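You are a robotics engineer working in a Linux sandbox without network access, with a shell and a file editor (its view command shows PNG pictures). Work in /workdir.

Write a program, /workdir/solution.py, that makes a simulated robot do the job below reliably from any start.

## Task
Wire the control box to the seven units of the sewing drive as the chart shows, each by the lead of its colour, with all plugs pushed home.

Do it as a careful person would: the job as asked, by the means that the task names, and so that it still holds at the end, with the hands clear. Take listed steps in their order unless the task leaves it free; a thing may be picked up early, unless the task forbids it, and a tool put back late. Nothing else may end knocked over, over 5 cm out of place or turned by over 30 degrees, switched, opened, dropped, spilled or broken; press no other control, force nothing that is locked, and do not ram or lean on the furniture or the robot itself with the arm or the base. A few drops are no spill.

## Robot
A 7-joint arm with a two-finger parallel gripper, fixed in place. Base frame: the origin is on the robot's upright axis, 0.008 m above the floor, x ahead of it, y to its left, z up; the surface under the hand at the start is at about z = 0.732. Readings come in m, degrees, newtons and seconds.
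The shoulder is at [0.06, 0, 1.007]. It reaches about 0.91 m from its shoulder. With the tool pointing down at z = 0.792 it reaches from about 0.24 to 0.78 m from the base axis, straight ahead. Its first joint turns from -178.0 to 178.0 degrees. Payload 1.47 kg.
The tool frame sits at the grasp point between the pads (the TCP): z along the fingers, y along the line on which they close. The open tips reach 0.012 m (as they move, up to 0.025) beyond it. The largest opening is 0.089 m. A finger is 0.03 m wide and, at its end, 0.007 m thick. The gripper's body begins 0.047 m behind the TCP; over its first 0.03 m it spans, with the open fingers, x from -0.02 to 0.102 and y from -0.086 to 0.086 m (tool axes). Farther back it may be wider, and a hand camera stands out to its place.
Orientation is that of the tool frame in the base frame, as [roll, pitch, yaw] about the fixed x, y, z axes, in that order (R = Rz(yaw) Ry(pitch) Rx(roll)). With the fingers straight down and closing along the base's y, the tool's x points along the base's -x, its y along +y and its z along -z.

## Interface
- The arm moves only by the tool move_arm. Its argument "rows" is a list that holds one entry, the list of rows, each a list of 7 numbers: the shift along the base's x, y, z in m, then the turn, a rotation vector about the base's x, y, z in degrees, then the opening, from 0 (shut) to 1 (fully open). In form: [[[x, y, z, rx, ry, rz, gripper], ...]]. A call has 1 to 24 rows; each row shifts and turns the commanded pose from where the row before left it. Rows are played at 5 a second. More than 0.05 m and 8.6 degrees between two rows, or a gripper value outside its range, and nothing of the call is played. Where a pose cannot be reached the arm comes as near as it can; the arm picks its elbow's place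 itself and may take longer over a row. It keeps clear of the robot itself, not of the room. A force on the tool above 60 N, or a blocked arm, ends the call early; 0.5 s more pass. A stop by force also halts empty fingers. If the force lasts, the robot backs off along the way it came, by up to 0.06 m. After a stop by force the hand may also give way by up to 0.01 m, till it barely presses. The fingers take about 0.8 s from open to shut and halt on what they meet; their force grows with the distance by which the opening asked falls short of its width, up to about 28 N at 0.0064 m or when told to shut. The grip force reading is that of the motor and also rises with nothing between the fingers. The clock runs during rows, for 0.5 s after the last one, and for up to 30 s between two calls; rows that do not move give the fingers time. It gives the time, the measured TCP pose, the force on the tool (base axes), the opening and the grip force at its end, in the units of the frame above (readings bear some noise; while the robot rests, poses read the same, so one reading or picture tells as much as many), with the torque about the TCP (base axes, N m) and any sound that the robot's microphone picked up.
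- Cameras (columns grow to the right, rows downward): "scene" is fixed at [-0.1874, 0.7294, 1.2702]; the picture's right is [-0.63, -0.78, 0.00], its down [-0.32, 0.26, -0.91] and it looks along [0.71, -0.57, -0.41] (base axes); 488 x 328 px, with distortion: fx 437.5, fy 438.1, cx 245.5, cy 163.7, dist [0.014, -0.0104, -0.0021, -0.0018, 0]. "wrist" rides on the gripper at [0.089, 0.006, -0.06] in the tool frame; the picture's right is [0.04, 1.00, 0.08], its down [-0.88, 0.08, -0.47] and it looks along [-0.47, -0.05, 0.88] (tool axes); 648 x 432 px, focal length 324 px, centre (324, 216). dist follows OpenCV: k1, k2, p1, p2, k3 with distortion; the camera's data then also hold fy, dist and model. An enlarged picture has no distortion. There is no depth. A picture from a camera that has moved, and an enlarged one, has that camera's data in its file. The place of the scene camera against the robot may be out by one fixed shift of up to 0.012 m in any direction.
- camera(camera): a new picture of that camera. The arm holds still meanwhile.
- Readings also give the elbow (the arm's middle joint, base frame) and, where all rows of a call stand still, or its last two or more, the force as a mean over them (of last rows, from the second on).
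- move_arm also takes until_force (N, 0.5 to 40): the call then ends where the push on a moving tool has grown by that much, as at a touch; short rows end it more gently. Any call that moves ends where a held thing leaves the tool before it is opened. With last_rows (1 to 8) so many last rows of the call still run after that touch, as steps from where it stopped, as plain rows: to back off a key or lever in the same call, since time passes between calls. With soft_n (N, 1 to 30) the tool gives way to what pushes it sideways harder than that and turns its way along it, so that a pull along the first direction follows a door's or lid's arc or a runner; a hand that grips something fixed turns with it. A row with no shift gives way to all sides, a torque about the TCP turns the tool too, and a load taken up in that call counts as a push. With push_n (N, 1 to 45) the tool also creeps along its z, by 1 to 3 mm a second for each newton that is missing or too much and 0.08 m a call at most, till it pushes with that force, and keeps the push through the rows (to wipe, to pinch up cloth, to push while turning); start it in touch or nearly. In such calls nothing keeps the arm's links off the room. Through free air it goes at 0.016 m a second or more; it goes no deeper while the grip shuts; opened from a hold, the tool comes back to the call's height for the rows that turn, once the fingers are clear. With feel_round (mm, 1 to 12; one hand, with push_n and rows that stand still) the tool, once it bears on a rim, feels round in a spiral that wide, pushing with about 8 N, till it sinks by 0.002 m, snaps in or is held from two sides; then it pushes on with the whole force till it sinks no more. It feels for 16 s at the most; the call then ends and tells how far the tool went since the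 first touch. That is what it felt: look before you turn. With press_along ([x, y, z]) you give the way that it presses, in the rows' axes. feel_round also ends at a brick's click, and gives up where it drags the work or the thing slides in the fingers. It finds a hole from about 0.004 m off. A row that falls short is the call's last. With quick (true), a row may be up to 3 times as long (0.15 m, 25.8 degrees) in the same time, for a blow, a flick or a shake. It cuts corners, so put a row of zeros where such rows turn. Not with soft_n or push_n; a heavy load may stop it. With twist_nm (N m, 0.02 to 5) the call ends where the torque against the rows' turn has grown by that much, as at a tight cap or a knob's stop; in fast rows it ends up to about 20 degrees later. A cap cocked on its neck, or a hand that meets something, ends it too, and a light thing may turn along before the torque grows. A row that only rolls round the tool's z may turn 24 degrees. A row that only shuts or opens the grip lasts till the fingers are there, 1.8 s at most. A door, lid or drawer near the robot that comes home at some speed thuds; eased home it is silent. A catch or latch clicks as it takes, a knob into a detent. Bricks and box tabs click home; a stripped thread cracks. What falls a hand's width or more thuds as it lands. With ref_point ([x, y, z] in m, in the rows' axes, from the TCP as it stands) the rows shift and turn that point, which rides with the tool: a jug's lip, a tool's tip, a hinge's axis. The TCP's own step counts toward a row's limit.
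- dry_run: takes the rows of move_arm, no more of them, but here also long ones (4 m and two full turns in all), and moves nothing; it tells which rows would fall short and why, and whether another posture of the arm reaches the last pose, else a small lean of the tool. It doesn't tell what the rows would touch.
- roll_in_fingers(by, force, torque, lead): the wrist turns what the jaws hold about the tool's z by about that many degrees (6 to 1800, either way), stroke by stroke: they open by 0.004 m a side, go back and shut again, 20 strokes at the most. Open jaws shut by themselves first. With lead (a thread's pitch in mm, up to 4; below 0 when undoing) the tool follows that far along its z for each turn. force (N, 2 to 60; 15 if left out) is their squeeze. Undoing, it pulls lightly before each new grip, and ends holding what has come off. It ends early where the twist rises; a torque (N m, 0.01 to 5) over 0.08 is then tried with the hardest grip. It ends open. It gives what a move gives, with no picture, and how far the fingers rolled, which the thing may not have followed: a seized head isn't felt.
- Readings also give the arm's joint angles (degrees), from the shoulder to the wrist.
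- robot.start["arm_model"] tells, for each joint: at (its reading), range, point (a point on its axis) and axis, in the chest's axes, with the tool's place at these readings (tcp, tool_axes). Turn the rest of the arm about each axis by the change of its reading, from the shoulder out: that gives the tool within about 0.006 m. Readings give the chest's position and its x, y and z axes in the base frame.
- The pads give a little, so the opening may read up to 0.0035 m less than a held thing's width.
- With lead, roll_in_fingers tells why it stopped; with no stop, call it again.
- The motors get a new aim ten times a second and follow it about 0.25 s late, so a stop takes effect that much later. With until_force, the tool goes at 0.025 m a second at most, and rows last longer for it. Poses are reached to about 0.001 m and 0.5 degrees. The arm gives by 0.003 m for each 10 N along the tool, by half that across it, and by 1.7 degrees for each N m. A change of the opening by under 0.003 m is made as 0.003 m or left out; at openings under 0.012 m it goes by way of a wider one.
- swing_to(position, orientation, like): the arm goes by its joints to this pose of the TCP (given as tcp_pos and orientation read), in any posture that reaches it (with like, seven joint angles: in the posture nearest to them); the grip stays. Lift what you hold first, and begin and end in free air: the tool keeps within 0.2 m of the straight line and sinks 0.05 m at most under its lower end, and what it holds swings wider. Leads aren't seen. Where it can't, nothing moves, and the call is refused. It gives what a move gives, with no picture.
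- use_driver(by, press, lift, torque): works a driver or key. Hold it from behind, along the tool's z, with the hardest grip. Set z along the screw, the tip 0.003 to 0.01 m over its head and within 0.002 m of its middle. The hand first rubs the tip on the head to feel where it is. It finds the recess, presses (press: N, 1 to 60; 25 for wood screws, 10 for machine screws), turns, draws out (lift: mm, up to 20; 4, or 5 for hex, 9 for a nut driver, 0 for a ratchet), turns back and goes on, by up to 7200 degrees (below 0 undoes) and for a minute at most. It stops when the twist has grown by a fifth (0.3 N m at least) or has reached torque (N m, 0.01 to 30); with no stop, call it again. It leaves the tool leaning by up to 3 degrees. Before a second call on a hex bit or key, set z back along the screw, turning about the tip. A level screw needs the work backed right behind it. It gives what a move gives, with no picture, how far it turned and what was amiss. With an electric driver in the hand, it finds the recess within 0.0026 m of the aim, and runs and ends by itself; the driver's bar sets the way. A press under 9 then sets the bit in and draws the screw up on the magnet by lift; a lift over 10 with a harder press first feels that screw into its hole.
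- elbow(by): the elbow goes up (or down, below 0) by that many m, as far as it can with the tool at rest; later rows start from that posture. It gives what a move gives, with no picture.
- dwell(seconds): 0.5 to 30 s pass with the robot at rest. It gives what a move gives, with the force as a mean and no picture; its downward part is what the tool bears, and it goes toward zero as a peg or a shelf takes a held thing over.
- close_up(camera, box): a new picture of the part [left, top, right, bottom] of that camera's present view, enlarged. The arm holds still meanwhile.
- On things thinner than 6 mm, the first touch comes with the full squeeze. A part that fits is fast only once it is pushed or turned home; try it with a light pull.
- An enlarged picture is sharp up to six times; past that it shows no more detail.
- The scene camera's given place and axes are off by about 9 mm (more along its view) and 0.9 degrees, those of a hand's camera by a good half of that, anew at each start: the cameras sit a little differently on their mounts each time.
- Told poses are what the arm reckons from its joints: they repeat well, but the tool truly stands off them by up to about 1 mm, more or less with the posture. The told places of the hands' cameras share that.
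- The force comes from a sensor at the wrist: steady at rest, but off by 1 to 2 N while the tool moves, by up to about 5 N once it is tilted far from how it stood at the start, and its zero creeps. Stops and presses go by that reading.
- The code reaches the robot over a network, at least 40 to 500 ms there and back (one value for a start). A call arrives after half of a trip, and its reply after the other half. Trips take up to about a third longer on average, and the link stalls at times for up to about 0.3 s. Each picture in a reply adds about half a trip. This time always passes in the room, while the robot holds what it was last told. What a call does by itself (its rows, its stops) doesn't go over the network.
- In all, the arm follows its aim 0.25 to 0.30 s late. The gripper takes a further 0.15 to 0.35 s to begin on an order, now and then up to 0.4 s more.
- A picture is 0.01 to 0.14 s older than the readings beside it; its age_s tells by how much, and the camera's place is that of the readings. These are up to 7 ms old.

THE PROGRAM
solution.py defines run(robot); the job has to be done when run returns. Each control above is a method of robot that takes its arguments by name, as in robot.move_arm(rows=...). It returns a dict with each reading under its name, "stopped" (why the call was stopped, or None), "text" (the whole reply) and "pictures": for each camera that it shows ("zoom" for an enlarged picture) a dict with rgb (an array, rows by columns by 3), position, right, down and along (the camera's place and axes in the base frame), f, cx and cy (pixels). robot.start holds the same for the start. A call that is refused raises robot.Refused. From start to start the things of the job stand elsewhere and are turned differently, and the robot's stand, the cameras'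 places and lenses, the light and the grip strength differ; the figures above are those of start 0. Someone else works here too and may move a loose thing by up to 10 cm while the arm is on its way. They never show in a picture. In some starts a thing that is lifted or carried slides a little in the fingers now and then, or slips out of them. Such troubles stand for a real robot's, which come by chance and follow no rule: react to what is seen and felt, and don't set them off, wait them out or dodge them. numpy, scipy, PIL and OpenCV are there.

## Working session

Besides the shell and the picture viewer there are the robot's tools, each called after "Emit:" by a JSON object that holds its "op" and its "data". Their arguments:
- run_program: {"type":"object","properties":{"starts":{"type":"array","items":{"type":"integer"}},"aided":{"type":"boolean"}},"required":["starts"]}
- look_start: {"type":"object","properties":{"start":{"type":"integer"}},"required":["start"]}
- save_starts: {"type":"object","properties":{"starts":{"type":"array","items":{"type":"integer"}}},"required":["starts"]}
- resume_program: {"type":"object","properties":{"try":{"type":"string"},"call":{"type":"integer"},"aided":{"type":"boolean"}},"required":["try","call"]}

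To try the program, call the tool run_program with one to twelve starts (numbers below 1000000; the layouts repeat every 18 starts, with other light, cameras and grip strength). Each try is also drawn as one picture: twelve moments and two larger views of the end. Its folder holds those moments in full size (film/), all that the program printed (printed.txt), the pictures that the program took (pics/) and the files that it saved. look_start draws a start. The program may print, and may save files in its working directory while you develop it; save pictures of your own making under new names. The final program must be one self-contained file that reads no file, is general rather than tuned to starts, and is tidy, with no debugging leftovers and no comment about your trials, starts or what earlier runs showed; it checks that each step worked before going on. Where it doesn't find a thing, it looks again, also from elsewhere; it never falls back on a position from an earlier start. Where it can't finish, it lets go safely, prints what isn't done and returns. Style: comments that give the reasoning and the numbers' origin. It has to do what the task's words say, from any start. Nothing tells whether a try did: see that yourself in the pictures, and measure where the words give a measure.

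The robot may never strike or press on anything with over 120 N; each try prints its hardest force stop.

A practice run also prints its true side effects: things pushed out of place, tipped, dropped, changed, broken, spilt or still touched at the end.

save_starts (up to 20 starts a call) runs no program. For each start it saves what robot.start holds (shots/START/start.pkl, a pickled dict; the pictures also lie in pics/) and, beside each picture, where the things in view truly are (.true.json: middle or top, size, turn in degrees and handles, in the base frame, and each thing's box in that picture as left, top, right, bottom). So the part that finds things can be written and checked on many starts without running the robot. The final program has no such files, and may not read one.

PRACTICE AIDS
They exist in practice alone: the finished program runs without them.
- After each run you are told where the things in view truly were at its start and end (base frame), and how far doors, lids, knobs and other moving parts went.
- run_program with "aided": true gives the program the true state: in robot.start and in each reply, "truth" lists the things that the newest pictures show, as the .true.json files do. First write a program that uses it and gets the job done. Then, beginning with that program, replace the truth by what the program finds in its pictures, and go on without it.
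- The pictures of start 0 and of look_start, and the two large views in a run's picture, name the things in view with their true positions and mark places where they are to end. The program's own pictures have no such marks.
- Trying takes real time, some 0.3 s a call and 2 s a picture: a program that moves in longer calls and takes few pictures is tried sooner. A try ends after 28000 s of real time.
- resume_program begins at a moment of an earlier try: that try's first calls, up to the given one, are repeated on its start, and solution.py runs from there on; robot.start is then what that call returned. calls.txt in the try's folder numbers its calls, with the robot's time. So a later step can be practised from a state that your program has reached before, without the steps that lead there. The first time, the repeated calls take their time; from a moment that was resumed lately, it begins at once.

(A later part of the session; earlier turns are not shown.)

View /workdir/v/last0.png

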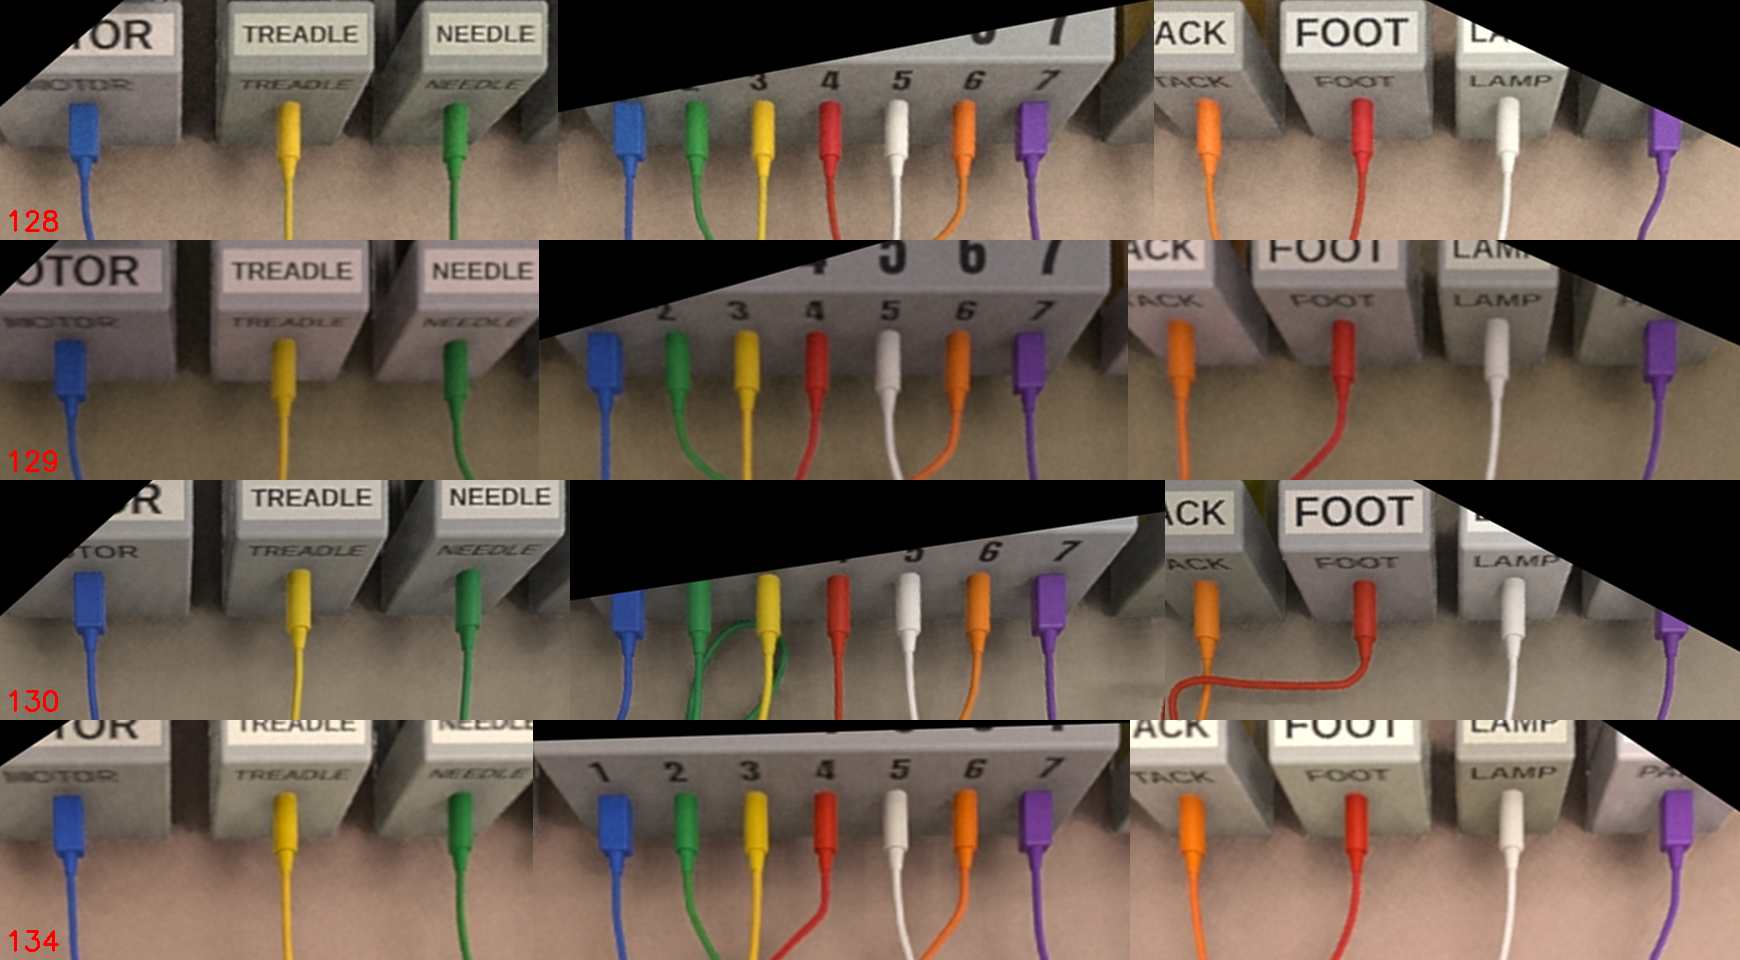

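View /workdir/v/last1.png

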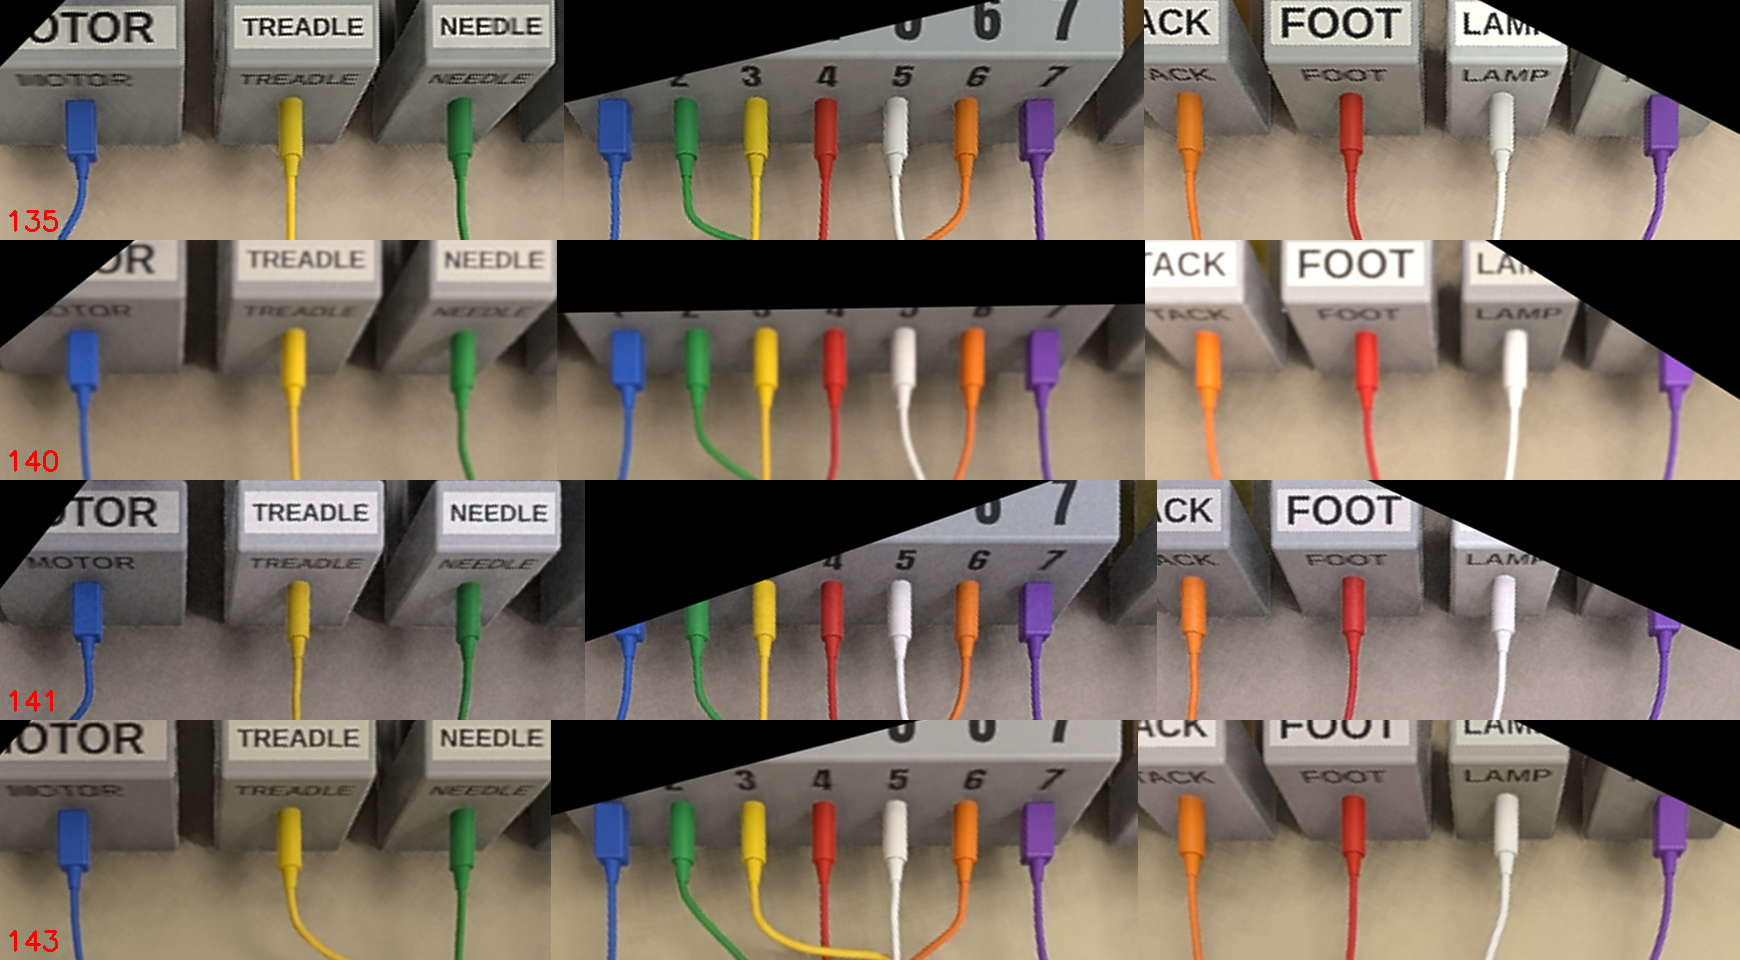

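View /workdir/v/last2.png

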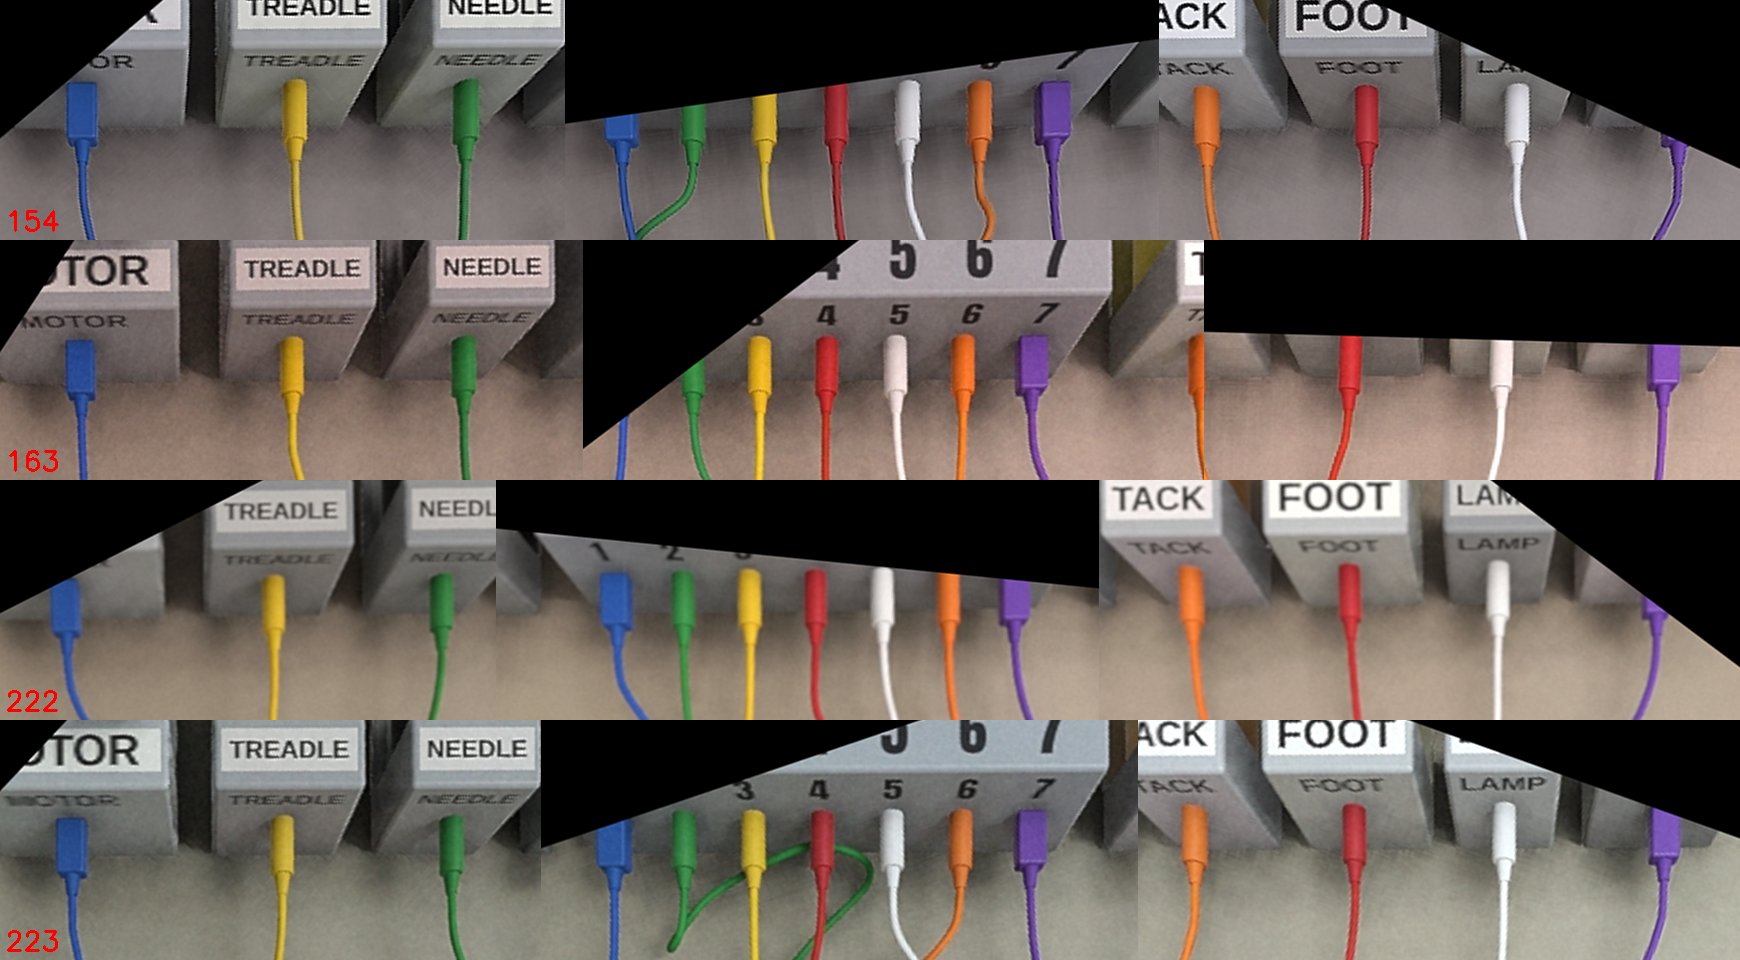

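Emit:
{"op": "run_program", "data": {"starts": [144,221,173,174,157,160,239,191,172,175,178,192]}}

```text
start 144: the program ran to its end; ended at 2877 s after 1554 calls; force stops 0; side effects: none; picture: runs/059_start144/film.png
truly, at the start (base frame, m): blue lead middle [0.546, 0.272, 0.735]; blue plug middle [0.523, 0.528, 0.738], turned 3.0 degrees; blue plug middle [0.57, 0.018, 0.738], turned -167.0 degrees; green lead middle [0.526, 0.038, 0.735]; green plug middle [0.55, 0.294, 0.738], turned -12.0 degrees; green plug middle [0.506, -0.219, 0.738], turned 175.0 degrees; yellow lead middle [0.341, 0.103, 0.735]; yellow plug middle [0.337, 0.348, 0.738], turned 16.0 degrees; yellow plug middle [0.321, -0.13, 0.738], turned -139.0 degrees; red lead middle [0.48, 0.103, 0.736]; red plug middle [0.438, 0.345, 0.738], turned 18.0 degrees; red plug middle [0.418, -0.131, 0.738], turned 143.0 degrees; white lead middle [0.375, 0.012, 0.735]; white plug middle [0.393, 0.267, 0.738], turned 0.0 degrees; white plug middle [0.359, -0.243, 0.738], turned 178.0 degrees; orange lead middle [0.477, 0.194, 0.735]
truly, at the end (base frame, m): blue lead middle [0.48, 0.291, 0.754]; blue plug middle [0.563, 0.469, 0.776], turned -88.0 degrees; blue plug middle [0.576, 0.197, 0.776], turned -86.0 degrees; green lead middle [0.452, 0.222, 0.75]; green plug middle [0.573, 0.278, 0.776], turned -88.0 degrees; green plug middle [0.578, 0.163, 0.776], turned -87.0 degrees; yellow lead middle [0.449, 0.251, 0.754]; yellow plug middle [0.569, 0.363, 0.776], turned -88.0 degrees; yellow plug middle [0.579, 0.128, 0.776], turned -88.0 degrees; red lead middle [0.479, -0.044, 0.753]; red plug middle [0.579, 0.093, 0.776], turned -87.0 degrees; red plug middle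 [0.59, -0.171, 0.776], turned -90.0 degrees; white lead middle [0.477, -0.099, 0.752]; white plug middle [0.58, 0.059, 0.776], turned -87.0 degrees; white plug middle [0.594, -0.246, 0.776], turned -88.0 degrees; orange lead middle [0.484, -0.065, 0.761]

start 221: the program ran to its end; ended at 1792 s after 1131 calls; force stops 0; side effects: none; picture: runs/059_start221/film.png
truly, at the start (base frame, m): blue lead middle [0.424, 0.229, 0.739]; blue plug middle [0.519, 0.458, 0.741], turned -26.0 degrees; blue plug middle [0.394, -0.019, 0.741], turned 174.0 degrees; green lead middle [0.528, 0.122, 0.739]; green plug middle [0.514, 0.365, 0.741], turned 10.0 degrees; green plug middle [0.569, -0.123, 0.741], turned -166.0 degrees; yellow lead middle [0.374, 0.284, 0.738]; yellow plug middle [0.384, 0.542, 0.741], turned -3.0 degrees; yellow plug middle [0.36, 0.027, 0.741], turned 177.0 degrees; red lead middle [0.548, 0.006, 0.738]; red plug middle [0.588, 0.254, 0.741], turned -6.0 degrees; red plug middle [0.545, -0.243, 0.741], turned -158.0 degrees; white lead middle [0.296, 0.056, 0.738]; white plug middle [0.307, 0.292, 0.741], turned -30.0 degrees; white plug middle [0.334, -0.192, 0.741], turned -167.0 degrees; orange lead middle [0.476, 0.261, 0.738]
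truly, at the end (base frame, m): blue lead middle [0.48, 0.378, 0.753]; blue plug middle [0.606, 0.511, 0.777], turned -94.0 degrees; blue plug middle [0.59, 0.238, 0.777], turned -94.0 degrees; green lead middle [0.533, 0.222, 0.756]; green plug middle [0.595, 0.321, 0.777], turned -93.0 degrees; green plug middle [0.588, 0.204, 0.777], turned -94.0 degrees; yellow lead middle [0.469, 0.299, 0.757]; yellow plug middle [0.6, 0.406, 0.777], turned -93.0 degrees; yellow plug middle [0.586, 0.17, 0.778], turned -93.0 degrees; red lead middle [0.486, 0.059, 0.754]; red plug middle [0.582, 0.137, 0.778], turned -97.0 degrees; red plug middle [0.566, -0.127, 0.777], turned -97.0 degrees; white lead middle [0.464, -0.037, 0.754]; white plug middle [0.58, 0.102, 0.778], turned -93.0 degrees; white plug middle [0.562, -0.203, 0.777], turned -94.0 degrees; orange lead middle [0.482, 0.076, 0.755]

start 173: the program ran to its end; ended at 1316 s after 807 calls; force stops 0; side effects: none; picture: runs/059_start173/film.png
truly, at the start (base frame, m): blue lead middle [0.208, 0.508, 0.754]; blue plug middle [0.026, 0.658, 0.755], turned 20.0 degrees; blue plug middle [0.438, 0.424, 0.755], turned -124.0 degrees; green lead middle [0.313, 0.438, 0.754]; green plug middle [0.111, 0.593, 0.755], turned 45.0 degrees; green plug middle [0.482, 0.263, 0.755], turned -176.0 degrees; yellow lead middle [0.122, 0.358, 0.753]; yellow plug middle [-0.081, 0.472, 0.755], turned 93.0 degrees; yellow plug middle [0.288, 0.174, 0.755], turned -117.0 degrees; red lead middle [0.305, 0.433, 0.754]; red plug middle [0.165, 0.642, 0.755], turned 55.0 degrees; red plug middle [0.449, 0.224, 0.755], turned -156.0 degrees; white lead middle [0.245, 0.256, 0.752]; white plug middle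 [0.036, 0.402, 0.755], turned 55.0 degrees; white plug middle [0.452, 0.107, 0.755], turned -125.0 degrees; orange lead middle [0.23, 0.481, 0.753]
truly, at the end (base frame, m): blue lead middle [0.101, 0.594, 0.768]; blue plug middle [0.026, 0.772, 0.791], turned -39.0 degrees; blue plug middle [0.235, 0.594, 0.791], turned -40.0 degrees; green lead middle [0.175, 0.503, 0.768]; green plug middle [0.17, 0.65, 0.791], turned -41.0 degrees; green plug middle [0.261, 0.573, 0.791], turned -40.0 degrees; yellow lead middle [0.128, 0.573, 0.785]; yellow plug middle [0.106, 0.705, 0.791], turned -40.0 degrees; yellow plug middle [0.286, 0.551, 0.792], turned -42.0 degrees; red lead middle [0.353, 0.366, 0.763]; red plug middle [0.31, 0.528, 0.791], turned -40.0 degrees; red plug middle [0.511, 0.356, 0.791], turned -41.0 degrees; white lead middle [0.381, 0.323, 0.77]; white plug middle [0.335, 0.506, 0.791], turned -40.0 degrees; white plug middle [0.569, 0.308, 0.791], turned -41.0 degrees; orange lead middle [0.309, 0.375, 0.766]

start 174: the program ran to its end; ended at 2222 s after 1416 calls; force stops 0; side effects: none; picture: runs/059_start174/film.png
truly, at the start (base frame, m): blue lead middle [0.198, 0.525, 0.74]; blue plug middle [0.022, 0.712, 0.743], turned 43.0 degrees; blue plug middle [0.371, 0.335, 0.743], turned -137.0 degrees; green lead middle [0.35, 0.559, 0.74]; green plug middle [0.187, 0.736, 0.743], turned 31.0 degrees; green plug middle [0.487, 0.361, 0.743], turned 168.0 degrees; yellow lead middle [0.188, 0.428, 0.74]; yellow plug middle [-0.012, 0.579, 0.743], turned 58.0 degrees; yellow plug middle [0.361, 0.252, 0.743], turned -103.0 degrees; red lead middle [0.282, 0.466, 0.74]; red plug middle [0.088, 0.589, 0.743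], turned 93.0 degrees; red plug middle [0.454, 0.288, 0.743], turned -123.0 degrees; white lead middle [0.239, 0.299, 0.74]; white plug middle [0.077, 0.492, 0.743], turned 27.0 degrees; white plug middle [0.399, 0.104, 0.743], turned -155.0 degrees; orange lead middle [0.293, 0.498, 0.74]
truly, at the end (base frame, m): blue lead middle [0.193, 0.619, 0.754]; blue plug middle [0.19, 0.802, 0.779], turned -48.0 degrees; blue plug middle [0.369, 0.594, 0.779], turned -50.0 degrees; green lead middle [0.316, 0.573, 0.755]; green plug middle [0.314, 0.659, 0.779], turned -50.0 degrees; green plug middle [0.391, 0.569, 0.779], turned -50.0 degrees; yellow lead middle [0.236, 0.559, 0.756]; yellow plug middle [0.259, 0.723, 0.779], turned -50.0 degrees; yellow plug middle [0.413, 0.543, 0.779], turned -49.0 degrees; red lead middle [0.423, 0.352, 0.755]; red plug middle [0.433, 0.517, 0.779], turned -50.0 degrees; red plug middle [0.605, 0.316, 0.779], turned -50.0 degrees; white lead middle [0.472, 0.303, 0.759]; white plug middle [0.455, 0.491, 0.779], turned -50.0 degrees; white plug middle [0.654, 0.259, 0.779], turned -50.0 degrees; orange lead middle [0.41, 0.366, 0.755]

start 157: the program ran to its end; ended at 1731 s after 964 calls; force stops 0; side effects: none; picture: runs/059_start157/film.png
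truly, at the start (base frame, m): blue lead middle [0.212, 0.512, 0.749]; blue plug middle [0.09, 0.724, 0.752], turned 3.0 degrees; blue plug middle [0.402, 0.345, 0.752], turned -114.0 degrees; green lead middle [0.385, 0.491, 0.749]; green plug middle [0.248, 0.701, 0.752], turned 39.0 degrees; green plug middle [0.566, 0.354, 0.752], turned -82.0 degrees; yellow lead middle [0.212, 0.408, 0.75]; yellow plug middle [0.031, 0.584, 0.752], turned 39.0 degrees; yellow plug middle [0.336, 0.19, 0.752], turned -161.0 degrees; red lead middle [0.403, 0.4, 0.749]; red plug middle [0.262, 0.613, 0.752], turned 34.0 degrees; red plug middle [0.551, 0.198, 0.752], turned -124.0 degrees; white lead middle [0.308, 0.28, 0.749]; white plug middle [0.114, 0.441, 0.752], turned 67.0 degrees; white plug middle [0.473, 0.089, 0.752], turned -128.0 degrees; orange lead middle [0.282, 0.548, 0.75]
truly, at the end (base frame, m): blue lead middle [0.162, 0.622, 0.764]; blue plug middle [0.153, 0.792, 0.789], turned -46.0 degrees; blue plug middle [0.345, 0.599, 0.789], turned -45.0 degrees; green lead middle [0.259, 0.505, 0.766]; green plug middle [0.288, 0.657, 0.789], turned -45.0 degrees; green plug middle [0.37, 0.575, 0.789], turned -44.0 degrees; yellow lead middle [0.224, 0.544, 0.768]; yellow plug middle [0.228, 0.717, 0.789], turned -45.0 degrees; yellow plug middle [0.394, 0.551, 0.789], turned -45.0 degrees; red lead middle [0.417, 0.395, 0.765]; red plug middle [0.416, 0.525, 0.789], turned -47.0 degrees; red plug middle [0.604, 0.338, 0.789], turned -45.0 degrees; white lead middle [0.467, 0.319, 0.768]; white plug middle [0.442, 0.501, 0.789], turned -45.0 degrees; white plug middle [0.658, 0.285, 0.789], turned -45.0 degrees; orange lead middle [0.404, 0.375, 0.762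]

start 160: the program ran to its end; ended at 1516 s after 985 calls; force stops 0; side effects: none; picture: runs/059_start160/film.png
truly, at the start (base frame, m): blue lead middle [0.516, 0.163, 0.752]; blue plug middle [0.558, 0.417, 0.755], turned -9.0 degrees; blue plug middle [0.467, -0.09, 0.755], turned 170.0 degrees; green lead middle [0.545, -0.027, 0.752]; green plug middle [0.585, 0.225, 0.755], turned -14.0 degrees; green plug middle [0.579, -0.266, 0.755], turned -141.0 degrees; yellow lead middle [0.504, 0.146, 0.754]; yellow plug middle [0.597, 0.383, 0.755], turned -6.0 degrees; yellow plug middle [0.398, -0.087, 0.755], turned 147.0 degrees; red lead middle [0.544, -0.089, 0.754]; red plug middle [0.552, 0.158, 0.755], turned -9.0 degrees; red plug middle [0.446, -0.306, 0.755], turned 135.0 degrees; white lead middle [0.367, -0.141, 0.752]; white plug middle [0.393, 0.1, 0.755], turned -28.0 degrees; white plug middle [0.423, -0.386, 0.755], turned -171.0 degrees; orange lead middle [0.603, 0.1, 0.752]
truly, at the end (base frame, m): blue lead middle [0.562, 0.247, 0.768]; blue plug middle [0.692, 0.372, 0.792], turned -95.0 degrees; blue plug middle [0.668, 0.101, 0.792], turned -95.0 degrees; green lead middle [0.566, 0.085, 0.769]; green plug middle [0.675, 0.183, 0.792], turned -95.0 degrees; green plug middle [0.665, 0.066, 0.792], turned -95.0 degrees; yellow lead middle [0.553, 0.173, 0.769]; yellow plug middle [0.683, 0.267, 0.792], turned -95.0 degrees; yellow plug middle [0.662, 0.033, 0.792], turned -95.0 degrees; red lead middle [0.529, -0.123, 0.767]; red plug middle [0.657, -0.001, 0.792], turned -95.0 degrees; red plug middle [0.634, -0.265, 0.792], turned -95.0 degrees; white lead middle [0.531, -0.18, 0.77]; white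 plug middle [0.654, -0.036, 0.792], turned -94.0 degrees; white plug middle [0.627, -0.34, 0.792], turned -96.0 degrees; orange lead middle [0.553, -0.065, 0.768]

start 239: the program ran to its end; ended at 1650 s after 864 calls; force stops 0; side effects: none; picture: runs/059_start239/film.png
truly, at the start (base frame, m): blue lead middle [0.427, 0.23, 0.739]; blue plug middle [0.523, 0.461, 0.741], turned -29.0 degrees; blue plug middle [0.394, -0.02, 0.741], turned 177.0 degrees; green lead middle [0.527, 0.122, 0.739]; green plug middle [0.514, 0.365, 0.741], turned 10.0 degrees; green plug middle [0.564, -0.125, 0.741], turned -170.0 degrees; yellow lead middle [0.374, 0.284, 0.738]; yellow plug middle [0.384, 0.542, 0.741], turned -3.0 degrees; yellow plug middle [0.36, 0.027, 0.741], turned 177.0 degrees; red lead middle [0.548, 0.006, 0.738]; red plug middle [0.589, 0.254, 0.741], turned -9.0 degrees; red plug middle [0.546, -0.243, 0.741], turned -160.0 degrees; white lead middle [0.299, 0.056, 0.738]; white plug middle [0.302, 0.3, 0.741], turned -19.0 degrees; white plug middle [0.337, -0.193, 0.741], turned -164.0 degrees; orange lead middle [0.475, 0.262, 0.738]
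truly, at the end (base frame, m): blue lead middle [0.492, 0.405, 0.752]; blue plug middle [0.606, 0.511, 0.778], turned -95.0 degrees; blue plug middle [0.59, 0.238, 0.778], turned -94.0 degrees; green lead middle [0.474, 0.23, 0.75]; green plug middle [0.595, 0.321, 0.777], turned -93.0 degrees; green plug middle [0.588, 0.204, 0.777], turned -93.0 degrees; yellow lead middle [0.47, 0.298, 0.755]; yellow plug middle [0.6, 0.406, 0.777], turned -93.0 degrees; yellow plug middle [0.586, 0.17, 0.778], turned -94.0 degrees; red lead middle [0.509, 0.071, 0.764]; red plug middle [0.582, 0.137, 0.777], turned -95.0 degrees; red plug middle [0.566, -0.127, 0.777], turned -96.0 degrees; white lead middle [0.464, -0.037, 0.754]; white plug middle [0.58, 0.102, 0.778], turned -93.0 degrees; white plug middle [0.562, -0.203, 0.777], turned -93.0 degrees; orange lead middle [0.476, 0.07, 0.752]

start 191: the program ran to its end; ended at 1729 s after 977 calls; force stops 0; side effects: none; picture: runs/059_start191/film.png
truly, at the start (base frame, m): blue lead middle [0.207, 0.506, 0.754]; blue plug middle [0.03, 0.655, 0.755], turned 16.0 degrees; blue plug middle [0.438, 0.426, 0.755], turned -123.0 degrees; green lead middle [0.313, 0.438, 0.754]; green plug middle [0.111, 0.593, 0.755], turned 45.0 degrees; green plug middle [0.48, 0.264, 0.755], turned -178.0 degrees; yellow lead middle [0.122, 0.358, 0.753]; yellow plug middle [-0.08, 0.47, 0.755], turned 96.0 degrees; yellow plug middle [0.288, 0.174, 0.755], turned -116.0 degrees; red lead middle [0.304, 0.434, 0.754]; red plug middle [0.164, 0.642, 0.755], turned 57.0 degrees; red plug middle [0.447, 0.225, 0.755], turned -157.0 degrees; white lead middle [0.245, 0.256, 0.752]; white plug middle [0.036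, 0.402, 0.755], turned 55.0 degrees; white plug middle [0.452, 0.107, 0.755], turned -125.0 degrees; orange lead middle [0.229, 0.481, 0.753]
truly, at the end (base frame, m): blue lead middle [0.085, 0.591, 0.77]; blue plug middle [0.025, 0.772, 0.791], turned -39.0 degrees; blue plug middle [0.234, 0.594, 0.792], turned -40.0 degrees; green lead middle [0.126, 0.531, 0.767]; green plug middle [0.17, 0.65, 0.791], turned -41.0 degrees; green plug middle [0.26, 0.573, 0.791], turned -41.0 degrees; yellow lead middle [0.12, 0.529, 0.771]; yellow plug middle [0.105, 0.705, 0.791], turned 140.0 degrees; yellow plug middle [0.286, 0.551, 0.791], turned 140.0 degrees; red lead middle [0.345, 0.358, 0.765]; red plug middle [0.31, 0.528, 0.791], turned -40.0 degrees; red plug middle [0.511, 0.357, 0.791], turned -41.0 degrees; white lead middle [0.377, 0.327, 0.772]; white plug middle [0.335, 0.507, 0.791], turned -41.0 degrees; white plug middle [0.569, 0.308, 0.791], turned -41.0 degrees; orange lead middle [0.317, 0.362, 0.768]

start 172: the program ran to its end; ended at 1338 s after 897 calls; force stops 0; side effects: none; picture: runs/059_start172/film.png
truly, at the start (base frame, m): blue lead middle [0.324, 0.507, 0.747]; blue plug middle [0.121, 0.646, 0.747], turned 36.0 degrees; blue plug middle [0.509, 0.365, 0.747], turned -164.0 degrees; green lead middle [0.536, 0.362, 0.745]; green plug middle [0.383, 0.571, 0.748], turned 32.0 degrees; green plug middle [0.696, 0.159, 0.747], turned -141.0 degrees; yellow lead middle [0.272, 0.354, 0.744]; yellow plug middle [0.074, 0.52, 0.747], turned 45.0 degrees; yellow plug middle [0.453, 0.173, 0.747], turned -152.0 degrees; red lead middle [0.447, 0.362, 0.745]; red plug middle [0.303, 0.574, 0.747],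 turned 37.0 degrees; red plug middle [0.596, 0.154, 0.747], turned -143.0 degrees; white lead middle [0.344, 0.232, 0.744]; white plug middle [0.144, 0.384, 0.747], turned 47.0 degrees; white plug middle [0.512, 0.05, 0.747], turned -151.0 degrees; orange lead middle [0.476, 0.418, 0.745]
truly, at the end (base frame, m): blue lead middle [0.242, 0.558, 0.762]; blue plug middle [0.248, 0.725, 0.786], turned -48.0 degrees; blue plug middle [0.427, 0.525, 0.786], turned -48.0 degrees; green lead middle [0.415, 0.43, 0.766]; green plug middle [0.375, 0.584, 0.786], turned -45.0 degrees; green plug middle [0.451, 0.499, 0.786], turned -48.0 degrees; yellow lead middle [0.312, 0.469, 0.763]; yellow plug middle [0.318, 0.647, 0.786], turned -48.0 degrees; yellow plug middle [0.475, 0.473, 0.786], turned -48.0 degrees; red lead middle [0.501, 0.266, 0.759]; red plug middle [0.497, 0.445, 0.786], turned -48.0 degrees; red plug middle [0.675, 0.248, 0.785], turned -48.0 degrees; white lead middle [0.553, 0.224, 0.765]; white plug middle [0.521, 0.419, 0.786], turned -48.0 degrees; white plug middle [0.725, 0.192, 0.786], turned -48.0 degrees; orange lead middle [0.479, 0.345, 0.764]

start 175: the program ran to its end; ended at 40 s after 39 calls; force stops 0; side effects: none; picture: runs/059_start175/film.png
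truly, at the start (base frame, m): blue lead middle [0.212, 0.511, 0.749]; blue plug middle [0.092, 0.722, 0.752], turned -1.0 degrees; blue plug middle [0.403, 0.349, 0.752], turned -111.0 degrees; green lead middle [0.388, 0.491, 0.749]; green plug middle [0.251, 0.698, 0.752], turned 44.0 degrees; green plug middle [0.564, 0.356, 0.752], turned -80.0 degrees; yellow lead middle [0.213, 0.41, 0.75]; yellow plug middle [0.031, 0.584, 0.752], turned 38.0 degrees; yellow plug middle [0.334, 0.191, 0.752], turned -162.0 degrees; red lead middle [0.403, 0.4, 0.749]; red plug middle [0.262, 0.613, 0.752], turned 33.0 degrees; red plug middle [0.551, 0.198, 0.752], turned -125.0 degrees; white lead middle [0.307, 0.28, 0.749]; white plug middle [0.115, 0.441, 0.752], turned 70.0 degrees; white plug middle [0.472, 0.09, 0.752], turned -122.0 degrees; orange lead middle [0.282, 0.548, 0.75]
truly, at the end (base frame, m): blue lead middle [0.212, 0.511, 0.749]; blue plug middle [0.092, 0.722, 0.752], turned -1.0 degrees; blue plug middle [0.403, 0.349, 0.752], turned -111.0 degrees; green lead middle [0.388, 0.491, 0.749]; green plug middle [0.251, 0.698, 0.752], turned 44.0 degrees; green plug middle [0.564, 0.356, 0.752], turned -80.0 degrees; yellow lead middle [0.213, 0.41, 0.75]; yellow plug middle [0.334, 0.191, 0.752], turned -162.0 degrees; red lead middle [0.403, 0.4, 0.749]; red plug middle [0.262, 0.613, 0.752], turned 33.0 degrees; red plug middle [0.551, 0.198, 0.752], turned -125.0 degrees; white lead middle [0.307, 0.28, 0.749]; white plug middle [0.115, 0.441, 0.752], turned 70.0 degrees; white plug middle [0.472, 0.09, 0.752], turned -122.0 degrees; orange lead middle [0.282, 0.548, 0.75]; orange plug middle [0.118, 0.744, 0.752], turned 39.0 degrees
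Stopped: the control box's ports were not made out
Not done: no lead is plugged in.

start 178: the program ran to its end; ended at 2049 s after 1023 calls; force stops 0; side effects: none; picture: runs/059_start178/film.png
truly, at the start (base frame, m): blue lead middle [0.516, 0.163, 0.752]; blue plug middle [0.557, 0.417, 0.755], turned -9.0 degrees; blue plug middle [0.467, -0.089, 0.755], turned 170.0 degrees; green lead middle [0.545, -0.027, 0.752]; green plug middle [0.585, 0.225, 0.755], turned -14.0 degrees; green plug middle [0.579, -0.266, 0.755], turned -141.0 degrees; yellow lead middle [0.508, 0.151, 0.754]; yellow plug middle [0.603, 0.388, 0.755], turned -8.0 degrees; yellow plug middle [0.402, -0.08, 0.755], turned 144.0 degrees; red lead middle [0.543, -0.09, 0.754]; red plug middle [0.552, 0.158, 0.755], turned -9.0 degrees; red plug middle [0.446, -0.307, 0.755], turned 135.0 degrees; white lead middle [0.367, -0.141, 0.752]; white plug middle [0.393, 0.1, 0.755], turned -28.0 degrees; white plug middle [0.421, -0.387, 0.755], turned -172.0 degrees; orange lead middle [0.605, 0.101, 0.752]
truly, at the end (base frame, m): blue lead middle [0.562, 0.247, 0.768]; blue plug middle [0.692, 0.372, 0.792], turned -95.0 degrees; blue plug middle [0.668, 0.101, 0.792], turned -95.0 degrees; green lead middle [0.559, 0.088, 0.767]; green plug middle [0.676, 0.183, 0.792], turned -95.0 degrees; green plug middle [0.665, 0.066, 0.792], turned -95.0 degrees; yellow lead middle [0.549, 0.162, 0.769]; yellow plug middle [0.683, 0.267, 0.792], turned -95.0 degrees; yellow plug middle [0.662, 0.032, 0.792], turned -95.0 degrees; red lead middle [0.527, -0.122, 0.769]; red plug middle [0.657, -0.002, 0.792], turned -95.0 degrees; red plug middle [0.634,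 -0.265, 0.792], turned -95.0 degrees; white lead middle [0.53, -0.182, 0.773]; white plug middle [0.654, -0.036, 0.792], turned -95.0 degrees; white plug middle [0.627, -0.34, 0.792], turned -95.0 degrees; orange lead middle [0.522, -0.117, 0.766]

start 192: the program ran to its end; ended at 1192 s after 734 calls; force stops 0; side effects: none; picture: runs/059_start192/film.png
truly, at the start (base frame, m): blue lead middle [0.198, 0.525, 0.74]; blue plug middle [0.022, 0.712, 0.743], turned 43.0 degrees; blue plug middle [0.371, 0.335, 0.743], turned -137.0 degrees; green lead middle [0.35, 0.557, 0.74]; green plug middle [0.19, 0.731, 0.743], turned 26.0 degrees; green plug middle [0.493, 0.365, 0.743], turned 170.0 degrees; yellow lead middle [0.183, 0.428, 0.74]; yellow plug middle [-0.012, 0.579, 0.743], turned 59.0 degrees; yellow plug middle [0.351, 0.263, 0.743], turned -85.0 degrees; red lead middle [0.283, 0.466, 0.74]; red plug middle [0.09, 0.588, 0.743], turned 95.0 degrees; red plug middle [0.454, 0.287, 0.743], turned -123.0 degrees; white lead middle [0.24, 0.301, 0.74]; white plug middle [0.077, 0.492, 0.743], turned 27.0 degrees; white plug middle [0.396, 0.105, 0.743], turned -160.0 degrees; orange lead middle [0.294, 0.497, 0.74]
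truly, at the end (base frame, m): blue lead middle [0.191, 0.621, 0.755]; blue plug middle [0.19, 0.803, 0.779], turned -49.0 degrees; blue plug middle [0.369, 0.594, 0.779], turned -50.0 degrees; green lead middle [0.316, 0.572, 0.756]; green plug middle [0.314, 0.659, 0.779], turned -50.0 degrees; green plug middle [0.391, 0.569, 0.779], turned -49.0 degrees; yellow lead middle [0.236, 0.559, 0.756]; yellow plug middle [0.259, 0.723, 0.779], turned -50.0 degrees; yellow plug middle [0.413, 0.543, 0.779], turned -49.0 degrees; red lead middle [0.427, 0.347, 0.758]; red plug middle [0.433, 0.517, 0.779], turned 130.0 degrees; red plug middle [0.605, 0.316, 0.779], turned 131.0 degrees; white lead middle [0.471, 0.303, 0.759]; white plug middle [0.455, 0.491, 0.779], turned -49.0 degrees; white plug middle [0.654, 0.259, 0.779], turned -50.0 degrees; orange lead middle [0.409, 0.357, 0.756]
```

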